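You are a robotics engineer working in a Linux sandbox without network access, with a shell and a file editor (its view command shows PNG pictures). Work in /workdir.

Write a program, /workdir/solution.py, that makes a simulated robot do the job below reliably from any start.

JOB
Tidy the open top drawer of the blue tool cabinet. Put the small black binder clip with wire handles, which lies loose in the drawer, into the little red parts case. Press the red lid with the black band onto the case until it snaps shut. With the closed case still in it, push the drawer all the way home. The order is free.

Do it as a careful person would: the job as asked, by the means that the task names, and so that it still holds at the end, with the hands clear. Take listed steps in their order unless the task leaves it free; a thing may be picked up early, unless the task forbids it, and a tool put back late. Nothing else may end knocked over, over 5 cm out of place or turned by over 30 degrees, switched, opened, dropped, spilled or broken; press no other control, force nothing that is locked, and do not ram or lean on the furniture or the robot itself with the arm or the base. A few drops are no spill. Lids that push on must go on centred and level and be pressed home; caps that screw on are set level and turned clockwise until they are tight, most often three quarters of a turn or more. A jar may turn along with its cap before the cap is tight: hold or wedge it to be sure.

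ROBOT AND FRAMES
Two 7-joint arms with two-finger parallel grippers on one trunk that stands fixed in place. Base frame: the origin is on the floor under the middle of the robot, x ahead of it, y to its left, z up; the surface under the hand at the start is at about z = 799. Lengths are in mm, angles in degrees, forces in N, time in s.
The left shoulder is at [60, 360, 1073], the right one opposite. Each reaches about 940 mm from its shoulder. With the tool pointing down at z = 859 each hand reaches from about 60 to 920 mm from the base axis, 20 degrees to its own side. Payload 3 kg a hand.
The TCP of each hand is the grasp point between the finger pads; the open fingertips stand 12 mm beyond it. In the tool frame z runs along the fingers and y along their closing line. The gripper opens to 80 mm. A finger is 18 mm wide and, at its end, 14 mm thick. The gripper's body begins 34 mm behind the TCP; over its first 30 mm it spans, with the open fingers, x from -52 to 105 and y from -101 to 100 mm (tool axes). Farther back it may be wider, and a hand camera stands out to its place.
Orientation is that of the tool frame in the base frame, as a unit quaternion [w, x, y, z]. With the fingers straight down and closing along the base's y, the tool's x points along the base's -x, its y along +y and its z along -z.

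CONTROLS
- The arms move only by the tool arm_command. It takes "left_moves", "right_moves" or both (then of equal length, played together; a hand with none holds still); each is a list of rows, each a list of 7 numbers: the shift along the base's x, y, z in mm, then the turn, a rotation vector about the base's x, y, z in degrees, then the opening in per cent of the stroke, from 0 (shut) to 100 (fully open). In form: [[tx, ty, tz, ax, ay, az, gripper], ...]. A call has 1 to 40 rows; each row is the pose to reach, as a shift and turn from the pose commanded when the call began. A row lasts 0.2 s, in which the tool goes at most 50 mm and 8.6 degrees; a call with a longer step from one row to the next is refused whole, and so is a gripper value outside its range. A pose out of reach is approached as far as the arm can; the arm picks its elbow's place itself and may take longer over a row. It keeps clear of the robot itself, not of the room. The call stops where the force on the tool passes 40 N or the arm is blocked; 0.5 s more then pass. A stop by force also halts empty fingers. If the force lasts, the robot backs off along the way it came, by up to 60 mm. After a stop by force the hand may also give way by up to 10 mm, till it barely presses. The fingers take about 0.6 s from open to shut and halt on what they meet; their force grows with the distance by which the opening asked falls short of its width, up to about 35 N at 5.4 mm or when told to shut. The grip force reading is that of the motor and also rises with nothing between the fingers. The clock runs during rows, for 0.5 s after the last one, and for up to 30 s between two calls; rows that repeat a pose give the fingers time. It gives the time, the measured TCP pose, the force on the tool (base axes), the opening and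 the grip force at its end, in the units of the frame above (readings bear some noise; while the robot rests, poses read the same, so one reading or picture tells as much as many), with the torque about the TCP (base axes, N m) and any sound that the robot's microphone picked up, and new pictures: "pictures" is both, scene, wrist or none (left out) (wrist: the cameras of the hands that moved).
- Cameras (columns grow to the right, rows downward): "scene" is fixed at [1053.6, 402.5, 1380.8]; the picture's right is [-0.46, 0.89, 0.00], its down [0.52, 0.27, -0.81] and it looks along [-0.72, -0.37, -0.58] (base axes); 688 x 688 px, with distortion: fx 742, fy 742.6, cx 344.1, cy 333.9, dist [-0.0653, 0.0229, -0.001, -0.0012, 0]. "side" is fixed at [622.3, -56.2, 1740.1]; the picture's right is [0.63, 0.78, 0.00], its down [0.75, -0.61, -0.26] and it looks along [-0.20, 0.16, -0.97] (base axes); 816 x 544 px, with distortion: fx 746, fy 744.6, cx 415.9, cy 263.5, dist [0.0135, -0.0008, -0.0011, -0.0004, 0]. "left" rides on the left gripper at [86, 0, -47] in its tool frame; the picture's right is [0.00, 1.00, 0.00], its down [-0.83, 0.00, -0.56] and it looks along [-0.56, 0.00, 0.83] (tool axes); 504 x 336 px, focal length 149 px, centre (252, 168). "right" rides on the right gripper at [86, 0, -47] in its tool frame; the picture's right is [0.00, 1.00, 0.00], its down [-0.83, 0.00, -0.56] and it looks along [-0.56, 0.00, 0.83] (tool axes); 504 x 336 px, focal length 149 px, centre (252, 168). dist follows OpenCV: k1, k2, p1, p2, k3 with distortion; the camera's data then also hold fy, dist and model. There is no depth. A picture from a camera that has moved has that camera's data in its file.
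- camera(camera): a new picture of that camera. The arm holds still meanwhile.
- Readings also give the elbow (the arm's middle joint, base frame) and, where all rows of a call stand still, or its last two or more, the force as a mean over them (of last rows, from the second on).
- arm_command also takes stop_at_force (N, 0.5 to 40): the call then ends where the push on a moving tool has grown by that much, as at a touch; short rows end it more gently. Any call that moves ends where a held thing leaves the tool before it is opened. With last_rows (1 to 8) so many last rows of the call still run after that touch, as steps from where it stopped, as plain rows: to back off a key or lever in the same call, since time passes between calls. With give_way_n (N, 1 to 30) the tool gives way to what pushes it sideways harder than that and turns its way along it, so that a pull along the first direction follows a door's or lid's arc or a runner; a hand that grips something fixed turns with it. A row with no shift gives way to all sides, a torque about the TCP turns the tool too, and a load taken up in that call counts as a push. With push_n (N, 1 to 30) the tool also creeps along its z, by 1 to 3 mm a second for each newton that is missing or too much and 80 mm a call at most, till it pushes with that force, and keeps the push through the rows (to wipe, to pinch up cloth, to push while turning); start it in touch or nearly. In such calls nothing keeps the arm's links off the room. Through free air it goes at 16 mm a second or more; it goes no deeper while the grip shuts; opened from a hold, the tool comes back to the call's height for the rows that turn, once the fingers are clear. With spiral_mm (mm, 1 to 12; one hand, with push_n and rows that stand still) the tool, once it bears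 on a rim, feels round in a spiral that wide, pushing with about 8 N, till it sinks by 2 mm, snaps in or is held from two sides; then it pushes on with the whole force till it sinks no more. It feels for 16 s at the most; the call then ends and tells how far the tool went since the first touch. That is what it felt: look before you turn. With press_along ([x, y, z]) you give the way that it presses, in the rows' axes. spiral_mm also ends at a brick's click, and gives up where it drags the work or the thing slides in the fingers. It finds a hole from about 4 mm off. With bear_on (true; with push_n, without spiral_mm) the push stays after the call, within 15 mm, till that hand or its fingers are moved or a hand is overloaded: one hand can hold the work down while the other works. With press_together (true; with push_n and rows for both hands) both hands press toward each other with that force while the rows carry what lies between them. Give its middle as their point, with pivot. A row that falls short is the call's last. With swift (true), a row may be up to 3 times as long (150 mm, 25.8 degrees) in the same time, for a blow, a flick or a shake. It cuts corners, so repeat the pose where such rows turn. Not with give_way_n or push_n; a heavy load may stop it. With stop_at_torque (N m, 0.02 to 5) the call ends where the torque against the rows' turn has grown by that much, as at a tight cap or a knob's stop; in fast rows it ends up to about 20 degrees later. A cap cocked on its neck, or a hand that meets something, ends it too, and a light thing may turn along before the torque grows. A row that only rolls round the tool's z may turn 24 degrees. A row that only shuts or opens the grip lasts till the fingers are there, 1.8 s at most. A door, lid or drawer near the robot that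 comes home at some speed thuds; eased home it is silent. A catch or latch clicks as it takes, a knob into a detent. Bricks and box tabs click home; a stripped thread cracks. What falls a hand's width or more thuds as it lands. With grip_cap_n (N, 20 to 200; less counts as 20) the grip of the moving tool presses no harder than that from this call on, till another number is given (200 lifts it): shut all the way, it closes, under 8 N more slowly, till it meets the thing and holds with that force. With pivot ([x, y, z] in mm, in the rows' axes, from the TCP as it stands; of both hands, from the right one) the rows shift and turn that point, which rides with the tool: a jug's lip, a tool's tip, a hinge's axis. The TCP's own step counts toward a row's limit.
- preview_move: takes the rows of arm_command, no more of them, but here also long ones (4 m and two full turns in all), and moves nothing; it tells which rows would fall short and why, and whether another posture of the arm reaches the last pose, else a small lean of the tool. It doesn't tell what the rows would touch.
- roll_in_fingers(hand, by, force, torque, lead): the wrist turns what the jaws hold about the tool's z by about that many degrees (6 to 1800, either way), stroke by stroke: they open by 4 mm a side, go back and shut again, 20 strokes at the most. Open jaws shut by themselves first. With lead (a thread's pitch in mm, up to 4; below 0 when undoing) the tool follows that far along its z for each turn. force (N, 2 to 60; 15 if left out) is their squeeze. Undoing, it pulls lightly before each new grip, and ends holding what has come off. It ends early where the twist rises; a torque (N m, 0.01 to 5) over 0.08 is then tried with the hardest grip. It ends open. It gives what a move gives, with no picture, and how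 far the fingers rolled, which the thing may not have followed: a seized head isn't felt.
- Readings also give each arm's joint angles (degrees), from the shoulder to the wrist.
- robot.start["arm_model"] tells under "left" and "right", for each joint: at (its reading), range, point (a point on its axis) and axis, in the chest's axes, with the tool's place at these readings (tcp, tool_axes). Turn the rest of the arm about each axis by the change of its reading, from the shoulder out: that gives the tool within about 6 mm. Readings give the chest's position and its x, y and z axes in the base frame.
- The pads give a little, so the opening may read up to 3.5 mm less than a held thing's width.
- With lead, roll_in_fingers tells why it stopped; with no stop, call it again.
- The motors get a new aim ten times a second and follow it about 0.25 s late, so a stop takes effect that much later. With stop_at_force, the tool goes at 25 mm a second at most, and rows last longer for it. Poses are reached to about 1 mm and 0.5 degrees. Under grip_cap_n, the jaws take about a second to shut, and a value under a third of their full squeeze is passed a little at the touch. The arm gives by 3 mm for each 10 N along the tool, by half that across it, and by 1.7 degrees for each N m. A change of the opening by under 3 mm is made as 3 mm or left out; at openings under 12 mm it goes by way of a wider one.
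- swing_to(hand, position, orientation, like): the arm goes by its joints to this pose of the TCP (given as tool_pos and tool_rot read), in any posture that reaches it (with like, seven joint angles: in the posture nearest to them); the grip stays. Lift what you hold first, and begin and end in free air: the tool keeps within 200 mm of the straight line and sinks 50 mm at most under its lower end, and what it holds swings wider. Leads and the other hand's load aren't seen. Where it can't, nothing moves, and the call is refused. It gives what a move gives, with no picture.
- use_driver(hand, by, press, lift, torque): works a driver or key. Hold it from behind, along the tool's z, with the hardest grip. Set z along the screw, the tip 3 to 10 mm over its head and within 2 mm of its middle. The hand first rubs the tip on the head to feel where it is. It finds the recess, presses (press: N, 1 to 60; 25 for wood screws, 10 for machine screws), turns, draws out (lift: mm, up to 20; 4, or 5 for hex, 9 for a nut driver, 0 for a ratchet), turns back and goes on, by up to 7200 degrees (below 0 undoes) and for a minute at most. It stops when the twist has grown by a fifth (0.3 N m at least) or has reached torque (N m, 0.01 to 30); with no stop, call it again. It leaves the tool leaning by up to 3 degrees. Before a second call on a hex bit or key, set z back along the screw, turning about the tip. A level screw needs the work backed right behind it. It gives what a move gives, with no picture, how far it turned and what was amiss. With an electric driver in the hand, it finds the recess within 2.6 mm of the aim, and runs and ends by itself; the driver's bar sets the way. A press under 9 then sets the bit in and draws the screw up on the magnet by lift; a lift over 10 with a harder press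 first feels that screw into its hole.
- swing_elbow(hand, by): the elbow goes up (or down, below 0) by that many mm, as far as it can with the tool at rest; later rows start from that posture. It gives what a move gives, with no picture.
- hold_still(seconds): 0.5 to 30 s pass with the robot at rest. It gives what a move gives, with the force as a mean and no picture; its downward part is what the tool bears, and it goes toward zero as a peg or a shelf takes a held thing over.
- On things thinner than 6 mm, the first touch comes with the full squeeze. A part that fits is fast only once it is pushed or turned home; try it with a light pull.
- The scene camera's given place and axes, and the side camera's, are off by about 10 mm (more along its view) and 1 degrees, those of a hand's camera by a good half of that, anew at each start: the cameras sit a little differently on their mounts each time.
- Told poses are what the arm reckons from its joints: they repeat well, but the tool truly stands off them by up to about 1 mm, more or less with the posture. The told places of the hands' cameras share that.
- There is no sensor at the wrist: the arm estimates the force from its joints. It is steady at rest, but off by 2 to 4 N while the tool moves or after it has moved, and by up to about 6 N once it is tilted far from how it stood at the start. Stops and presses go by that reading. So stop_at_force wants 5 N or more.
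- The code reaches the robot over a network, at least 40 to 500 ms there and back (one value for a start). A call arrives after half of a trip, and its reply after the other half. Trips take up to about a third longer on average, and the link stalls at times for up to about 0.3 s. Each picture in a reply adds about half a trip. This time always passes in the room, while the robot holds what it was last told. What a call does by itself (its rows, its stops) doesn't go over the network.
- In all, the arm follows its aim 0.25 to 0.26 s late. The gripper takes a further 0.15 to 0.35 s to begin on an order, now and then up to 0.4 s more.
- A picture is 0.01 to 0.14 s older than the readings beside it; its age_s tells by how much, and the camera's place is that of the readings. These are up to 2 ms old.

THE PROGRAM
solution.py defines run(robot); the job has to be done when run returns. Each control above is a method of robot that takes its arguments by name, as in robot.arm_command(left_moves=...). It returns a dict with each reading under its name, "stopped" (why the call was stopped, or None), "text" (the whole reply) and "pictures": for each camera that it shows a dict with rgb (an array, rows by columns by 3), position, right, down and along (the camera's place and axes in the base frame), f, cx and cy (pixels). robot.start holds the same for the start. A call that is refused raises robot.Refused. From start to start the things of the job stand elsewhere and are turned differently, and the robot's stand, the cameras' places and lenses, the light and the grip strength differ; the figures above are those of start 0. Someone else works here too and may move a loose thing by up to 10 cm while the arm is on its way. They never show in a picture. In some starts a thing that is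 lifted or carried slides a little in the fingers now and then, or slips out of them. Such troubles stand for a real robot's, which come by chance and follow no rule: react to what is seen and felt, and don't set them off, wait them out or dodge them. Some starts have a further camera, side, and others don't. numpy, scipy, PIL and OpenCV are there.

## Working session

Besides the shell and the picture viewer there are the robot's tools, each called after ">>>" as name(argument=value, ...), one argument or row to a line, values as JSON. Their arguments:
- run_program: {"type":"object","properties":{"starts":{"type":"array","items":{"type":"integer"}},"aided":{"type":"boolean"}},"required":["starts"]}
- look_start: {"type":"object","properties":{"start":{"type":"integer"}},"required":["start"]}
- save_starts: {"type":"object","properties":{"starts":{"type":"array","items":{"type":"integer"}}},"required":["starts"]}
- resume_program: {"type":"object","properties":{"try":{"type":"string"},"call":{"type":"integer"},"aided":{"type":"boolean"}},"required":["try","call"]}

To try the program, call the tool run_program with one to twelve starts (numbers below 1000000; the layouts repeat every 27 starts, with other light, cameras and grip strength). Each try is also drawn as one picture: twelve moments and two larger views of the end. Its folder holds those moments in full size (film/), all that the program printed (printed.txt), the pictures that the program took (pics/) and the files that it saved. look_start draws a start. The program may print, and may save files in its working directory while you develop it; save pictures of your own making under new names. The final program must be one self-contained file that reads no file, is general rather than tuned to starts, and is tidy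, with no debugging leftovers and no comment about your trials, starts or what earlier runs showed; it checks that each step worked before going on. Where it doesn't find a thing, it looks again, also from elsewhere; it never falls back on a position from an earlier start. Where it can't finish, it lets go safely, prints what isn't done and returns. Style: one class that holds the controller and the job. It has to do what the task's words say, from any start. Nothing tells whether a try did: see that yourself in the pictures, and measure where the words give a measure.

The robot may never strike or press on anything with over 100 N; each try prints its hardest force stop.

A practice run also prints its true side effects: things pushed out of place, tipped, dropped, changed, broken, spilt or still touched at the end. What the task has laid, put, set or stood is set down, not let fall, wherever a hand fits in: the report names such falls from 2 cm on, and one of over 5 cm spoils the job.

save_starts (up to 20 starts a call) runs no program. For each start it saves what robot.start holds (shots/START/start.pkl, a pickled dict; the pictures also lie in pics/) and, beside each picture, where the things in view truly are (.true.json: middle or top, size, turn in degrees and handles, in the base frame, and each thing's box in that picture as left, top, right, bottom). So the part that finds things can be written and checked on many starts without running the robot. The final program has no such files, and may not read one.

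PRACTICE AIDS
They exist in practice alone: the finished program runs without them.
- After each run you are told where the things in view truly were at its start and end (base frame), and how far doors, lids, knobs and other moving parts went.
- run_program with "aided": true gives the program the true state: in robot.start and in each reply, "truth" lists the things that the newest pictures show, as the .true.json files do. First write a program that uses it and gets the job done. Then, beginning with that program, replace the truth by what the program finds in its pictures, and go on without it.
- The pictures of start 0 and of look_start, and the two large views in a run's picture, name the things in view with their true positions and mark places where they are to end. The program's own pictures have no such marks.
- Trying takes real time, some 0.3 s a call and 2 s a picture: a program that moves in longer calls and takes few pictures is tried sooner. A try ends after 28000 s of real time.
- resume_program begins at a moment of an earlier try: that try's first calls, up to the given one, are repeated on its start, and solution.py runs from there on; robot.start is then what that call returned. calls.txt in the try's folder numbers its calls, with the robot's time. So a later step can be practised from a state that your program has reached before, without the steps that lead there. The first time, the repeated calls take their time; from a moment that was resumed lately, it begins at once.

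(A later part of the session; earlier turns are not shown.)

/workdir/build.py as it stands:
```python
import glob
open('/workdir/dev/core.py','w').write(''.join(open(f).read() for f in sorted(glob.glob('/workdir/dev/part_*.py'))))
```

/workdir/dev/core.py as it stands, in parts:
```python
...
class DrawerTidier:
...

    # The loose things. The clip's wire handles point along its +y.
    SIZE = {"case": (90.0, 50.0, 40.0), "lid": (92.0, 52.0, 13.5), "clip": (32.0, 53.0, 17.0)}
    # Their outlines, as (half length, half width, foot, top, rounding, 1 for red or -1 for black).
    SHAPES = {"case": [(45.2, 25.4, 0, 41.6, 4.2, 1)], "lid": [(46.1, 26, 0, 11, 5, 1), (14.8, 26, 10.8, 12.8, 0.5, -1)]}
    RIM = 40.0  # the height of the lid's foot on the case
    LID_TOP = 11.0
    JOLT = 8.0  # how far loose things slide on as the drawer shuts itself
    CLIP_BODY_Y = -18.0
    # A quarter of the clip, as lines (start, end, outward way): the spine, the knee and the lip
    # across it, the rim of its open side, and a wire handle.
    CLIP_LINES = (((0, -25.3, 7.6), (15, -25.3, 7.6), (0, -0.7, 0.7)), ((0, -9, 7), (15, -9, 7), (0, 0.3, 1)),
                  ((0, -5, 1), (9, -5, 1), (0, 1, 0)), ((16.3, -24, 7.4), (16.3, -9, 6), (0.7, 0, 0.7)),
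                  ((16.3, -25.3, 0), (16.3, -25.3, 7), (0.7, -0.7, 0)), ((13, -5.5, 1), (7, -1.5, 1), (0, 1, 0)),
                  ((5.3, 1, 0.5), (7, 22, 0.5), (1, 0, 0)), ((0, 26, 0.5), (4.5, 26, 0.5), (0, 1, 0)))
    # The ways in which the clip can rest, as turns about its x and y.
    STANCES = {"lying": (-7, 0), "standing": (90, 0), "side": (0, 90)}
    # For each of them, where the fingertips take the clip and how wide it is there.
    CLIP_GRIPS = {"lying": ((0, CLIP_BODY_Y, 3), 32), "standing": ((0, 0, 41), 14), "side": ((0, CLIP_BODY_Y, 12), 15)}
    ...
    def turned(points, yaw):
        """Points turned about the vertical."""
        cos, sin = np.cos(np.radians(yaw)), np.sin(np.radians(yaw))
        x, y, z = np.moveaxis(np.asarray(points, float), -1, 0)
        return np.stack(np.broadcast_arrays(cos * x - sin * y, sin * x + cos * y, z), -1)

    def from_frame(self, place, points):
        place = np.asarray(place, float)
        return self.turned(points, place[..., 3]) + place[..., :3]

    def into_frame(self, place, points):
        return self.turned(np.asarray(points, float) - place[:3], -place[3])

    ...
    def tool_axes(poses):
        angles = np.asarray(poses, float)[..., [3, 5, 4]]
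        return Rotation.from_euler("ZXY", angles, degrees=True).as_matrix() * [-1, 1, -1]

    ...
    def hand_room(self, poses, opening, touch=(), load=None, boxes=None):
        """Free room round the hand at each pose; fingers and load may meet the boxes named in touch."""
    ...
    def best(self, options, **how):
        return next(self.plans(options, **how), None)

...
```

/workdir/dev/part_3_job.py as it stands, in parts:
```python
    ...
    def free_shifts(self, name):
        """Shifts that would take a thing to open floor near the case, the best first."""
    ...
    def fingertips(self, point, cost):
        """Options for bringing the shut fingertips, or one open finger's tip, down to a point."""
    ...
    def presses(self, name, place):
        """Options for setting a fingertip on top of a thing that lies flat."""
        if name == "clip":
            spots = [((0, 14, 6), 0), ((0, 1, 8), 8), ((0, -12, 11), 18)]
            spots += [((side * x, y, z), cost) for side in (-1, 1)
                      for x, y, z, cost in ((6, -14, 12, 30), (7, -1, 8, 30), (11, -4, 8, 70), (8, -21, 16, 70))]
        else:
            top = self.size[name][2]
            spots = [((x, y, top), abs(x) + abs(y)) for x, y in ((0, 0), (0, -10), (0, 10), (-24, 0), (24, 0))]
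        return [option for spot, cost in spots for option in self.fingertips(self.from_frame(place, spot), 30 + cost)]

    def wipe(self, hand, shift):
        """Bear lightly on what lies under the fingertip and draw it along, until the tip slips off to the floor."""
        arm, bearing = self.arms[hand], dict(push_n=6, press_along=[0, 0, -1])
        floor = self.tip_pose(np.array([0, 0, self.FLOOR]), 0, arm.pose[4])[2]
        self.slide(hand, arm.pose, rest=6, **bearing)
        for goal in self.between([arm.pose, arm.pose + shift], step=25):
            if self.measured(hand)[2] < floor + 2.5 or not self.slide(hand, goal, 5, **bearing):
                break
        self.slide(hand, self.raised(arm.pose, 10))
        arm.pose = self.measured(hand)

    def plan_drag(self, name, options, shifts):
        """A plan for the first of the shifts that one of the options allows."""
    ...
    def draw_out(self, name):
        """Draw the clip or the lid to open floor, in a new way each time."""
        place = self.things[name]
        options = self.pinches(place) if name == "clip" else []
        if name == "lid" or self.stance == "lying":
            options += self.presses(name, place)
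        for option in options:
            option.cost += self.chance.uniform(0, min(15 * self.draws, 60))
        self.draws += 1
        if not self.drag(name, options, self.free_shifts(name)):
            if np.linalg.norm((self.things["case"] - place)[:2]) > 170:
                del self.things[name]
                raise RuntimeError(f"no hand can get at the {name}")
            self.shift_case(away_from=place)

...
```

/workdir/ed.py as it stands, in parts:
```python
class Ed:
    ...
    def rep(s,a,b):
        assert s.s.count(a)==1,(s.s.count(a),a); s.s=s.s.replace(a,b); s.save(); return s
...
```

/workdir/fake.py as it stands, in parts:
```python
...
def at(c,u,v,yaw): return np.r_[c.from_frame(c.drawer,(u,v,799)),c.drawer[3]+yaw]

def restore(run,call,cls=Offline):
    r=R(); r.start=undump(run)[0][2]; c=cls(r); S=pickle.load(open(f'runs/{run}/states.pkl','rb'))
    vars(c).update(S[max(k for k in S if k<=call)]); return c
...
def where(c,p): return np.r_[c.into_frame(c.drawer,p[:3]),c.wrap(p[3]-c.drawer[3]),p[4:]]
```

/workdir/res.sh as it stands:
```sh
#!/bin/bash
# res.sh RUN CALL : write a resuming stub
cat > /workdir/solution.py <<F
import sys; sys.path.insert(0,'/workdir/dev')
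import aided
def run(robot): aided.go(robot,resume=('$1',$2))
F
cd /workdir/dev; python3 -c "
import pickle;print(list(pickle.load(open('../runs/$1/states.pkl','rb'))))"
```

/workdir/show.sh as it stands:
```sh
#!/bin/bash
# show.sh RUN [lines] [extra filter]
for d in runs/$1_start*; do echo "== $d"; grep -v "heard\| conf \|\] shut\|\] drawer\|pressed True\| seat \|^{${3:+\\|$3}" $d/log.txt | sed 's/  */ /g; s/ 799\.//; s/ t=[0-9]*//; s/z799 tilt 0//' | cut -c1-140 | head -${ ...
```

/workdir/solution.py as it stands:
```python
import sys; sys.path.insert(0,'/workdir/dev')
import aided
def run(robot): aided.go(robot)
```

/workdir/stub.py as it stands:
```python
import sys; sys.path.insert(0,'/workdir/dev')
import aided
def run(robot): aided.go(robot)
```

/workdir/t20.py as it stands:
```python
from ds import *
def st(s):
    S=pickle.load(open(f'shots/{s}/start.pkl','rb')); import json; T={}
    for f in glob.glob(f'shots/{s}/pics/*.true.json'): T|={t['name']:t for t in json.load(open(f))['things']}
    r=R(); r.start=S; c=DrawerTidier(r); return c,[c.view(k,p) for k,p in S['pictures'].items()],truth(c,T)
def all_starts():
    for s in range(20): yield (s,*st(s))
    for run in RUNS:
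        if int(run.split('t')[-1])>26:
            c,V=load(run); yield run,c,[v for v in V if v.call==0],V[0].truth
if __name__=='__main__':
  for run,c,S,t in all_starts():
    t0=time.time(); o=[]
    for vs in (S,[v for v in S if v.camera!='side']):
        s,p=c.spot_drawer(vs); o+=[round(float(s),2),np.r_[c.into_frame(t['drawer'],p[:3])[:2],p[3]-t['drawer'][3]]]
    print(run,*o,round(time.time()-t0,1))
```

```bash
cd /workdir && python3 - <<'E'
import sys; sys.path.insert(0,'/workdir')
from fake import *
for k in range(20):
    c0,S,t=st(k); c=c0; c.drawer=t['drawer']
    print(k,'yaw',round(t['drawer'][3]),'origin',np.round(t['drawer'][:2]),'clip',np.round(where(c,t['clip'])[[0,1,3]]),'case',np.round(where(c,t['case'])[[0,1,3]]), [v.camera for v in S])
E
ls runs/036_start88 runs/036_start88/film
```

```text
0 yaw -45 origin [458. 178.] clip [  33.   62. -121.] case [ 237.  156. -125.] ['scene', 'right', 'left', 'side']
1 yaw -45 origin [458. 108.] clip [ 81. 156. 177.] case [ 217. -105.  -93.] ['scene', 'right', 'left', 'side']
2 yaw 0 origin [ 348. -100.] clip [100.  62. -40.] case [257. 155. 124.] ['scene', 'right', 'left', 'side']
3 yaw 0 origin [398.  50.] clip [ 53.   5. -51.] case [131.  36.  90.] ['scene', 'right', 'left', 'side']
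4 yaw 0 origin [298.  50.] clip [ 69. 116.  21.] case [ 238. -124.  -10.] ['scene', 'right', 'left', 'side']
5 yaw 0 origin [398.  50.] clip [  39.  127. -160.] case [ 245. -213. -108.] ['scene', 'right', 'left', 'side']
6 yaw 45 origin [458. -37.] clip [ 189.   -2. -178.] case [ 97.  79. -10.] ['scene', 'right', 'left', 'side']
7 yaw 45 origin [ 529. -108.] clip [ 33. 261.  44.] case [236. 215.  60.] ['scene', 'right', 'left', 'side']
8 yaw 0 origin [ 448. -100.] clip [209. 165. 111.] case [ 100.  242. -147.] ['scene', 'right', 'left', 'side']
9 yaw -45 origin [458. 178.] clip [ 243.  122. -145.] case [ 66. 226. -39.] ['scene', 'right', 'left', 'side']
10 yaw 0 origin [298. -50.] clip [ 265.  186. -147.] case [ 219.  -12. -129.] ['scene', 'right', 'left', 'side']
11 yaw -45 origin [529. 108.] clip [194. 197. 173.] case [162.  59.  -3.] ['scene', 'right', 'left', 'side']
12 yaw -45 origin [493. 143.] clip [51. 41.  2.] case [183.  45.  30.] ['scene', 'right', 'left', 'side']
13 yaw 0 origin [448.   0.] clip [  94.  114. -177.] case [254. 125.   5.] ['scene', 'right', 'left', 'side']
14 yaw -45 origin [529. 108.] clip [230. 160. -24.] case [152.  49.  55.] ['scene', 'right', 'left', 'side']
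15 yaw -45 origin [423. 143.] clip [227. 247. -55.] case [ 62. -35. 133.] ['scene', 'right', 'left', 'side']
16 yaw -45 origin [529. 108.] clip [ 76. -47. 114.] case [259.  -8.   1.] ['scene', 'right', 'left', 'side']
17 yaw -45 origin [529. 108.] clip [  80.  -28. -158.] case [260. -35.  73.] ['scene', 'right', 'left', 'side']
18 yaw 0 origin [298. -50.] clip [ 217.  -28. -172.] case [167. 180. -31.] ['scene', 'right', 'left', 'side']
19 yaw -45 origin [493.  72.] clip [ 29. -59. 176.] case [201.  87. 167.] ['scene', 'right', 'left', 'side']
runs/036_start88:
calls.txt
film
film.png
log.pkl
log.txt
pics
printed.txt
solution.py
states.pkl

runs/036_start88/film:
00_0s.png
01_23s.png
02_44s.png
03_66s.png
04_90s.png
05_111s.png
06_118s.png
07_132s.png
08_171s.png
09_219s.png
10_277s.png
11_317s.png
```

```bash
cd /workdir && cat t7.py; python3 t7.py 036_start88 48 64 left clip 2>&1 | cut -c1-220; echo; python3 t7.py 022_start34 115 125 left clip | cut -c1-220
```

```text
import pickle,sys,numpy as np
sys.path.insert(0,'dev')
np.set_printoptions(precision=1,suppress=True,linewidth=200)
run,a,b=sys.argv[1],int(sys.argv[2]),int(sys.argv[3]); h=sys.argv[4] if len(sys.argv)>4 else 'left'
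name=sys.argv[5] if len(sys.argv)>5 else 'binder clip'
L=pickle.load(open(f'runs/{run}/log.pkl','rb'))
for i in range(a,min(b+1,len(L))):
    n,k,r,T=L[i]; t=T.get(name,{})
    if n=='camera': print(i,'camera',k,t.get('centre'),t.get('yaw'),t.get('tilt')); continue
    kk={x:(y if not x.endswith('moves') else (len(y),np.round(y[-1],1).tolist())) for x,y in k.items()}
    print(i,n,kk,'\n    ->',np.array(r[h+'_tool_pos']),'F',np.array(r[h+'_contact_force']),'w',r[h+'_grip_width'],(r.get('stopped') or '')[:50],'|',t.get('centre'),t.get('yaw'),t.get('tilt'),t.get('foot_top_z'))
48 camera {'camera': 'side'} None None None
49 arm_command {'left_moves': (14, [-121.2, 151.0, -68.4, -17.0, 16.9, -0.0, 100.0])} 
    -> [392.7  28.2 895.1] F [-0.1 -0.7  0. ] w 79.7  | None None None None
50 camera {'camera': 'left'} None None None
51 arm_command {'left_moves': (3, [0.0, 0.0, -35.8, 0.0, 0.0, 0.0, 100.0])} 
    -> [392.8  28.3 859.1] F [-0.5  0.5  0.8] w 79.7  | None None None None
52 camera {'camera': 'left'} None None None
53 arm_command {'left_moves': (1, [0.0, 0.0, -17.2, 0.0, 0.0, 0.0, 100.0]), 'stop_at_force': 8} 
    -> [393.   28.8 841.7] F [-0.4 -0.2 -0.1] w 79.7  | None None None None
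54 arm_command {'left_moves': (9, [0.0, 0.0, -17.0, 0.0, 0.0, 0.0, 100.0]), 'stop_at_force': 5} 
    -> [393.1  29.  830.2] F [-1.2 -0.6  0.5] w 79.7 stopped in row 9 (left hand): the force on the too | None None None None
55 arm_command {'left_moves': (7, [0.0, 0.0, 0.0, 0.0, 0.0, 0.0, 100.0]), 'push_n': 6, 'press_along': [0, 0, -1]} 
    -> [393.2  28.5 829.7] F [-1.7 -0.6  6.3] w 79.7  | None None None None
56 arm_command {'left_moves': (5, [21.6, 1.9, 0.0, 0.0, 0.0, 0.0, 100.0]), 'push_n': 6, 'press_along': [0, 0, -1]} 
    -> [414.7  30.1 826.1] F [-1.5 -0.8 -0.1] w 79.7  | None None None None
57 arm_command {'left_moves': (5, [21.6, 1.9, 0.0, 0.0, 0.0, 0.0, 100.0]), 'push_n': 6, 'press_along': [0, 0, -1]} 
    -> [435.7  32.1 816.1] F [-1.4  0.4  0. ] w 79.7  | None None None None
58 arm_command {'left_moves': (1, [0.0, 0.0, 10.0, 0.0, 0.0, 0.0, 100.0])} 
    -> [436.   32.6 825.5] F [-0.7 -0.4 -1.2] w 79.7  | None None None None
59 arm_command {'left_moves': (4, [0.0, 0.0, 55.0, 0.0, 0.0, 0.0, 100.0])} 
    -> [435.6  32.3 880.3] F [-0.5 -0.8 -0.9] w 79.7  | None None None None
60 camera {'camera': 'scene'} None None None
61 camera {'camera': 'left'} None None None
62 camera {'camera': 'side'} None None None
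63 arm_command {'left_moves': (2, [20.1, 20.4, 63.9, 0.0, 0.0, 0.0, 100.0])} 
    -> [455.9  52.9 945. ] F [ 0.8  0.6 -1.5] w 79.7  | None None None None
64 arm_command {'left_moves': (8, [-125.1, 18.9, -11.1, 6.5, -6.4, -0.2, 100.0])} 
    -> [330.9  72.1 933. ] F [0.3 0.2 0.7] w 79.7  | None None None None
Traceback (most recent call last):
  File "/workdir/t7.py", line 6, in <module>
    L=pickle.load(open(f'runs/{run}/log.pkl','rb'))
                  ~~~~^^^^^^^^^^^^^^^^^^^^^^^^^^^^
FileNotFoundError: [Errno 2] No such file or directory: 'runs/022_start34/log.pkl'
```

```bash
cd /workdir && cat > t62.py <<'E'
from fake import *
c=restore('036_start88',48); print(c.face,[ (h,a.parked) for h,a in c.arms.items()])
def H(p):
    x,y=abs(p[...,0]),p[...,1]
    body=np.where((x<=16.3)&(y>=-26)&(y<=-5),np.interp(y,[-26,-23,-22,-5],[14,16.7,16.7,8]),0)
    wire=np.where((x<=7)&(y>-5)&(y<=26),np.interp(y,[-5,26],[8,4.5]),0)
    return np.maximum(body,wire)
def finger(side):
    P=[(x,side*(40+y),12) for x in np.linspace(-9,9,7) for y in np.linspace(0,14,8)]
    P+=[(x,side*(40+y),z) for x in (-9,9) for y in np.linspace(0,14,8) for z in np.arange(-24,12,2.)]
    return np.array(P)
for pl in ((33,260,44),(25,267,44)):
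    place=at(c,*pl); c.things['clip']=place; print('clip',pl); out=[]
    for yaw,pitch,side,roll in product(range(0,360,15),(0,15,30,44,58,-15,-24,-30),(1,-1),(0,5)):
        R=c.tool_axes([0,0,0,c.drawer[3]+yaw,pitch,roll*side]); tip=R@(-9*np.sign(pitch),side*47,12); F=finger(side)@R.T-tip
        spots=np.array([(x,y,0) for x in range(-22,23,3) for y in range(-25,0,3)],float); pts=c.from_frame(place,spots)
        def rest(pts):
            L=c.into_frame(place,pts[:,None]+F); return (H(L)-L[...,2]).max(1)
        h=rest(pts); P=np.c_[pts-tip+np.outer(h,[0,0,1]),np.tile([c.drawer[3]+yaw,pitch,roll*side],(len(pts),1))]
        ok=c.hand_room(P,80,('clip','floor'))>=4
        if not ok.any(): continue
        for bearing in (0,-45,-90):
            d=c.turned((1,0,0),c.drawer[3]+bearing); climb=np.max([rest(pts[ok]+s*d) for s in (3,6,9,12,16)],0)-h[ok]
            i=np.argmax(climb); out.append((climb[i],yaw,pitch,side,roll,bearing,spots[ok][i][:2],h[ok][i],P[ok][i],d))
    out.sort(key=lambda o:-o[0]); n=0
    for o in out[:120]:
        plan=c.best([SimpleNamespace(pose=o[8],opening=80,cost=0,onward=[np.r_[40*o[9],0,0,0]])],touch=('clip','floor'),rise=65)
        if plan: print('  climb %.1f yaw %d pitch %d side %d roll %d bearing %d'%o[:6],o[6],'h %.1f'%o[7],plan.hand); n+=1
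        if n>14: break
E
time python3 t62.py
```

```text
350.0534445468385 [('left', False), ('right', True)]
clip (33, 260, 44)
  climb 14.6 yaw 195 pitch -24 side -1 roll 5 bearing 0 [-22. -13.] h 2.2 left
  climb 10.7 yaw 210 pitch -24 side -1 roll 5 bearing 0 [-22. -25.] h 5.3 left
  climb 9.0 yaw 60 pitch -15 side 1 roll 5 bearing -90 [ 20. -25.] h 7.1 right
  climb 6.2 yaw 180 pitch -30 side -1 roll 5 bearing -45 [-16. -10.] h 10.1 left
  climb 6.1 yaw 195 pitch -24 side -1 roll 5 bearing -45 [-22. -13.] h 2.2 left
  climb 5.5 yaw 0 pitch 58 side 1 roll 0 bearing 0 [-22. -16.] h 11.2 left
  climb 5.0 yaw 0 pitch 58 side 1 roll 0 bearing -45 [-19. -13.] h 11.4 left
  climb 5.0 yaw 180 pitch -30 side -1 roll 0 bearing -45 [-16. -13.] h 11.7 left
  climb 4.0 yaw 90 pitch -24 side 1 roll 0 bearing -90 [ 20. -19.] h 12.7 left
  climb 4.0 yaw 90 pitch -30 side 1 roll 0 bearing -90 [ 20. -19.] h 12.7 left
  climb 4.0 yaw 270 pitch 30 side -1 roll 0 bearing -90 [ 20. -19.] h 12.7 left
  climb 3.9 yaw 90 pitch -24 side 1 roll 0 bearing -45 [ 20. -19.] h 12.7 left
  climb 3.9 yaw 90 pitch -30 side 1 roll 0 bearing -45 [ 20. -19.] h 12.7 left
  climb 3.9 yaw 270 pitch 30 side -1 roll 0 bearing -45 [ 20. -19.] h 12.7 left
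  climb 2.8 yaw 345 pitch 58 side 1 roll 0 bearing 0 [ -1. -13.] h 13.9 left
clip (25, 267, 44)
  climb 5.5 yaw 0 pitch 58 side 1 roll 0 bearing 0 [-22. -16.] h 11.2 left
  climb 4.0 yaw 0 pitch 58 side 1 roll 0 bearing -45 [-22. -16.] h 11.2 left
  climb 1.5 yaw 195 pitch -24 side -1 roll 5 bearing -45 [-19. -25.] h 14.5 left
  climb 0.4 yaw 180 pitch -30 side -1 roll 0 bearing -45 [-16. -22.] h 16.3 left
  climb 0.4 yaw 0 pitch 58 side 1 roll 0 bearing -90 [-16. -22.] h 16.3 left
  climb 0.4 yaw 180 pitch -30 side -1 roll 0 bearing -90 [-16. -22.] h 16.3 left
  climb 0.3 yaw 180 pitch -30 side -1 roll 5 bearing -45 [-13. -19.] h 16.5 left
  climb 0.2 yaw 180 pitch -30 side -1 roll 5 bearing -90 [-13. -19.] h 16.5 left
  climb 0.2 yaw 0 pitch 58 side 1 roll 5 bearing -45 [-16. -22.] h 16.2 left
  climb 0.2 yaw 0 pitch 58 side 1 roll 5 bearing -90 [-16. -22.] h 16.2 left
  climb 0.2 yaw 0 pitch 58 side 1 roll 5 bearing 0 [-16. -22.] h 16.2 left
  climb 0.0 yaw 345 pitch 58 side 1 roll 0 bearing 0 [ -1. -22.] h 16.7 left
  climb 0.0 yaw 345 pitch 58 side 1 roll 0 bearing -45 [ -1. -22.] h 16.7 left
  climb 0.0 yaw 345 pitch 58 side 1 roll 0 bearing -90 [ -1. -22.] h 16.7 left
  climb -0.3 yaw 180 pitch -24 side -1 roll 5 bearing -45 [ -7. -25.] h 16.4 left
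real	0m31.748s
user	0m31.851s
sys	0m0.072s
```

```bash
cd /workdir && cat ed.py && python3 - <<'E'
from ed import *
e=Ed('3_job')
e.rep('''            spots += [((side * x, y, z), cost) for side in (-1, 1)
                      for x, y, z, cost in ((6, -14, 12, 30), (7, -1, 8, 30), (11, -4, 8, 70), (8, -21, 16, 70))]
''','''            spots += [((side * x, y, z), 30) for side in (-1, 1) for x, y, z in ((6, -14, 12), (7, -1, 8))]
''')
e.rep('''    def wipe(self, hand, shift):''','''    def rakes(self, place, shift):
        """Options for setting a fingertip on the rim of the clip's body, such that it catches the ridge along the shift."""
        spots = self.from_frame(place, [(side * x, y, 0) for side in (-1, 1)
                                        for x in range(10, 23, 3) for y in range(-22, -3, 3)])
        way = np.outer(np.arange(0, 16, 3), shift / np.linalg.norm(shift))
        options = []
        for tip in self.fingertips(np.zeros(3), 0):
            edge = np.outer(np.linspace(-5, 5, 5), self.tool_axes(tip.pose)[:, 1])
            x, y, _ = self.into_frame(place, spots[:, None, None] + way[:, None] + edge).T
            tops = ((abs(x) < 16) * np.interp(y, *self.CLIP_BACK, left=0, right=0)).max(0)
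            options += [SimpleNamespace(pose=tip.pose + np.r_[spot + (0, 0, rest), 0, 0, 0], opening=tip.opening,
                                        pinch=None, cost=tip.cost - 10 * climb)
                        for spot, rest, climb in zip(spots, tops[0], tops.max(0) - tops[0]) if rest and climb > 1.5]
        return options

    def wipe(self, hand, shift):''')
e.rep('''        if not self.drag(name, options, self.free_shifts(name)):
            if np''','''        shifts = self.free_shifts(name)
        if not (self.drag(name, options, shifts) or name == "clip" and self.stance == "lying"
                and any(self.drag(name, self.rakes(place, shift), [shift]) for shift in shifts)):
            if np''')
e=Ed('0_head')
e.rep('''    CLIP_BODY_Y = -18.0
''','''    CLIP_BODY_Y = -18.0
    CLIP_BACK = ((-26, -22, -4), (15, 16.7, 8))  # places along the lying clip's body and its heights there
''')
E
python3 build.py; cat > t63.py <<'E'
from fake import *
import time
class O(Offline):
    def drag(s,name,options,shifts):
        t=time.time(); plan=s.plan_drag(name,options,shifts)
        if plan is None: return False
        p=s.things[name]; tip=plan.pose[:3]+s.tool_axes(plan.pose)@(-9*np.sign(plan.pose[4]),0,12)
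        tips=[tip+s.tool_axes(plan.pose)[:,1]*47*k*(plan.opening==80) for k in(1,-1)]; tip=min(tips,key=lambda q:np.linalg.norm(q-p[:3]))
        print('   ',len(options),plan.hand,where(s,plan.pose)[3:5],'spot',s.into_frame(p,tip),'cost %.0f'%plan.cost,'by',s.turned(plan.onward[0][:3],-s.drawer[3])[:2],plan.pinch); return True
c=restore('036_start88',48,O)
for pl in ((33,260,44),(31,262,46),(35,258,42),(31,258,44),(35,262,44),(29,264,44),(25,267,44)):
    c.things['clip']=at(c,*pl); print(pl); t=time.time(); c.draws=0
    try: c.draw_out('clip')
    except RuntimeError as e: print('   ',e)
    print('    %.0f s'%(time.time()-t))
E
python3 t63.py
```

```text
class Ed:
    def __init__(s,part): 
        import glob; s.p=glob.glob(f'/workdir/dev/*{part}*.py')[0]; s.s=open(s.p).read()
    def rep(s,a,b):
        assert s.s.count(a)==1,(s.s.count(a),a); s.s=s.s.replace(a,b); s.save(); return s
    def between(s,a,b,new):
        i=s.s.index(a); j=s.s.index(b,i); s.s=s.s[:i]+new+s.s[j:]; s.save(); return s
    def save(s): open(s.p,'w').write(s.s)
(33, 260, 44)
    4608 left [-15.  58.] spot [  0. -12.  11.] cost 77 by [  65.  -112.6] None
    2 s
(31, 262, 46)
    18096 left [-180.  -30.] spot [-19.  -16.   12.1] cost -17 by [ 99.6 -83.6] None
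    11 s
(35, 258, 42)
    4608 left [-15.  58.] spot [ -0. -12.  11.] cost 77 by [  65.  -112.6] None
    2 s
(31, 258, 44)
    4608 left [-15.  58.] spot [  0. -12.  11.] cost 77 by [  65.  -112.6] None
    2 s
(35, 262, 44)
    4608 left [-15.  58.] spot [ -6. -14.  12.] cost 89 by [ 53.6 -45. ] None
    4 s
(29, 264, 44)
    17856 left [-180.  -30.] spot [-19.  -19.   13.5] cost -2 by [ 99.6 -83.6] None
    11 s
(25, 267, 44)
    17856 left [ 0. 58.] spot [-19.  -19.   13.5] cost 1 by [ 53.6 -45. ] None
    22 s
```

```bash
cd /workdir && bash res.sh 036_start88 48
```

```text
[0, 48, 59, 73, 84, 96, 107]
```

>>> resume_program(
  try="036_start88",
  call=48,
  aided=true,
)

```text
start 88: the program ran to its end; ended at 312 s after 113 calls; force stops 0; side effects: none; picture: runs/037_start88/film.png
truly, at the start (base frame, mm): binder clip middle [368.0, 100.0, 807.0], turned 89.0 degrees; red fuse case middle [544.0, 211.0, 819.0], turned 105.0 degrees; top tool cabinet drawer middle [602.0, -35.0, 841.0], slid to 330.0 (shut 0.0, open 375.0); lab oven heat dial middle [855.0, -8.0, 1032.0], turned to -0.0 degrees (shut 0.0, open 270.0); fuse case lid middle [728.0, -120.0, 806.0], turned 135.0 degrees; lab oven door middle [756.0, 115.0, 1315.0], turned to 0.0 degrees (shut 0.0, open 110.0)
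truly, at the end (base frame, mm): binder clip middle [782.0, 449.0, 811.0], turned 13.0 degrees; red fuse case middle [782.0, 449.0, 819.0], turned 105.0 degrees; top tool cabinet drawer middle [835.0, 199.0, 841.0], slid to -0.0 (shut 0.0, open 375.0); lab oven heat dial middle [855.0, -8.0, 1032.0], turned to -0.0 degrees (shut 0.0, open 270.0); second tool cabinet drawer middle [835.0, 199.0, 694.0], slid to 0.0 (shut 0.0, open 375.0); lab oven door middle [756.0, 115.0, 1315.0], turned to 0.0 degrees (shut 0.0, open 110.0); fuse case lid middle [782.0, 449.0, 846.0], turned -75.0 degrees; third tool cabinet drawer middle [835.0, 199.0, 547.0], slid to 0.0 (shut 0.0, open 375.0)
truly, parts that move: top tool cabinet drawer slides from 0 (shut) to 375 (open) mm: 330 at the start, 0 to 369.6 on the way, -0 at the end; lab oven heat dial turns from 0 (shut) to 270 (open) degrees: -0 at the start, -0 to -0 on the way, -0 at the end; lab oven door turns from 0 (shut) to 110 (open) degrees: 0 at the start, 0 to 0 on the way, 0 at the end; second tool cabinet drawer slides from 0 (shut) to 375 (open) mm: 0 at the start, 0 to 0 on the way, 0 at the end; third tool cabinet drawer slides from 0 (shut) to 375 (open) mm: 0 at the start, 0 to 0 on the way, 0 at the end
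The job is done. | setbacks 1 leant 0 cpu 17 s
```

```bash
cd /workdir && bash show.sh 037; bash res.sh 036_start88 73
```

```text
== runs/037_start88
[0] drag clip [ 33.1 260.1 44. ] left [ 34.5 204.7 824. -15. 58. 0. ] open 80.0 by [ 65. -112.6 0. ]
[32] found clip [ 95.9 147.2 52. ] lying 0.50 0.20 0.22 z799 err [-1 0 -2] 
[32] pick clip left [110. 136.2 814. -38. 0. 0. ] w 32
 [43] !! stopped in row 5 (left hand): the held thing left the tool; the commanded pose is now the measured one
Setback: the left hand was stopped: stopped in row 5 (left hand): the held thing left the tool; the commanded pose is now the measured one
[48] in case False 1.02 [799.0, 816.0]
[60] found clip [ 85.8 159.3 62. ] lying 0.55 0.27 0.18 z799 err [ 0 -1 1] 
[60] pick clip right [103.5 149.9 816.4 -28. 20. 0. ] w 32
[77] in case True done 0.48 0.16 0.29 z802 [803.0, 820.0]
[77] pick lid right [ 131.3 -150.1 814. -90.1 0. 0. ] w 52
[102] found lid [234.4 214.6 60.3] 0.94 err [-1 0 0] z839 tilt 0
The job is done.
[0, 48, 59, 73, 84, 96, 107]
```

>>> resume_program(
  try="036_start88",
  call=73,
  aided=true,
)

```text
start 88: the program ran to its end; ended at 410 s after 116 calls; force stops 0; side effects: none; picture: runs/038_start88/film.png
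truly, at the start (base frame, mm): binder clip middle [368.0, 100.0, 807.0], turned 89.0 degrees; red fuse case middle [544.0, 211.0, 819.0], turned 105.0 degrees; top tool cabinet drawer middle [602.0, -35.0, 841.0], slid to 330.0 (shut 0.0, open 375.0); lab oven heat dial middle [855.0, -8.0, 1032.0], turned to -0.0 degrees (shut 0.0, open 270.0); fuse case lid middle [728.0, -120.0, 806.0], turned 135.0 degrees; lab oven door middle [756.0, 115.0, 1315.0], turned to 0.0 degrees (shut 0.0, open 110.0)
truly, at the end (base frame, mm): binder clip middle [782.0, 450.0, 811.0], turned 14.0 degrees; red fuse case middle [782.0, 449.0, 819.0], turned 106.0 degrees; top tool cabinet drawer middle [835.0, 199.0, 841.0], slid to -0.0 (shut 0.0, open 375.0); lab oven heat dial middle [855.0, -8.0, 1032.0], turned to -0.0 degrees (shut 0.0, open 270.0); second tool cabinet drawer middle [835.0, 199.0, 694.0], slid to 0.0 (shut 0.0, open 375.0); lab oven door middle [756.0, 115.0, 1315.0], turned to 0.0 degrees (shut 0.0, open 110.0); fuse case lid middle [782.0, 449.0, 846.0], turned -74.0 degrees; third tool cabinet drawer middle [835.0, 199.0, 547.0], slid to 0.0 (shut 0.0, open 375.0)
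truly, parts that move: top tool cabinet drawer slides from 0 (shut) to 375 (open) mm: 330 at the start, 0 to 369.6 on the way, -0 at the end; lab oven heat dial turns from 0 (shut) to 270 (open) degrees: -0 at the start, -0 to -0 on the way, -0 at the end; lab oven door turns from 0 (shut) to 110 (open) degrees: 0 at the start, 0 to 0 on the way, 0 at the end; second tool cabinet drawer slides from 0 (shut) to 375 (open) mm: 0 at the start, 0 to 0 on the way, 0 at the end; third tool cabinet drawer slides from 0 (shut) to 375 (open) mm: 0 at the start, 0 to 0 on the way, 0 at the end
The job is done. | setbacks 1 leant 0 cpu 62 s
```

```bash
cd /workdir && bash show.sh 038 50
```

```text
== runs/038_start88
[11] found clip [ 25.8 268. 44. ] lying 0.42 0.26 0.16 z799 err [-1 1 0] 
[11] drag clip [ 25.8 268. 44. ] left [ 30.7 194.1 826.5 0. 58. 0. ] open 80.0 by [ 53.6 -45. 0. ]
[18] DOUBT clip ['0.20', '0.06', '0.16'] err [-1 1 0] 
Setback: the clip is no longer where it was
[33] found clip [ 25.7 267.4 44. ] lying 0.42 0.25 0.17 z799 err [0 0 0] 
[33] drag clip [ 25.7 267.4 44. ] left [ 30.7 193.5 826.5 0. 58. 0. ] open 80.0 by [ 53.6 -45. 0. ]
[39] DOUBT clip ['0.19', '0.05', '0.18'] err [0 0 0] 
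[62] found clip [ 80.5 224. 44. ] lying 0.53 0.29 0.17 z799 err [0 0 0] 
[62] pick clip right [ 94.4 209.6 816.4 -46. 20. 0. ] w 32
[79] in case True done 0.49 0.12 0.21 z802 [803.0, 820.0]
[79] pick lid right [ 131.3 -150.1 814. -90.1 0. 0. ] w 52
[105] found lid [234.9 214.7 60.6] 0.94 err [0 0 0] z839 tilt 0
The job is done.
```

```bash
cd /workdir && cp stub.py solution.py
```

```text
(no output)
```

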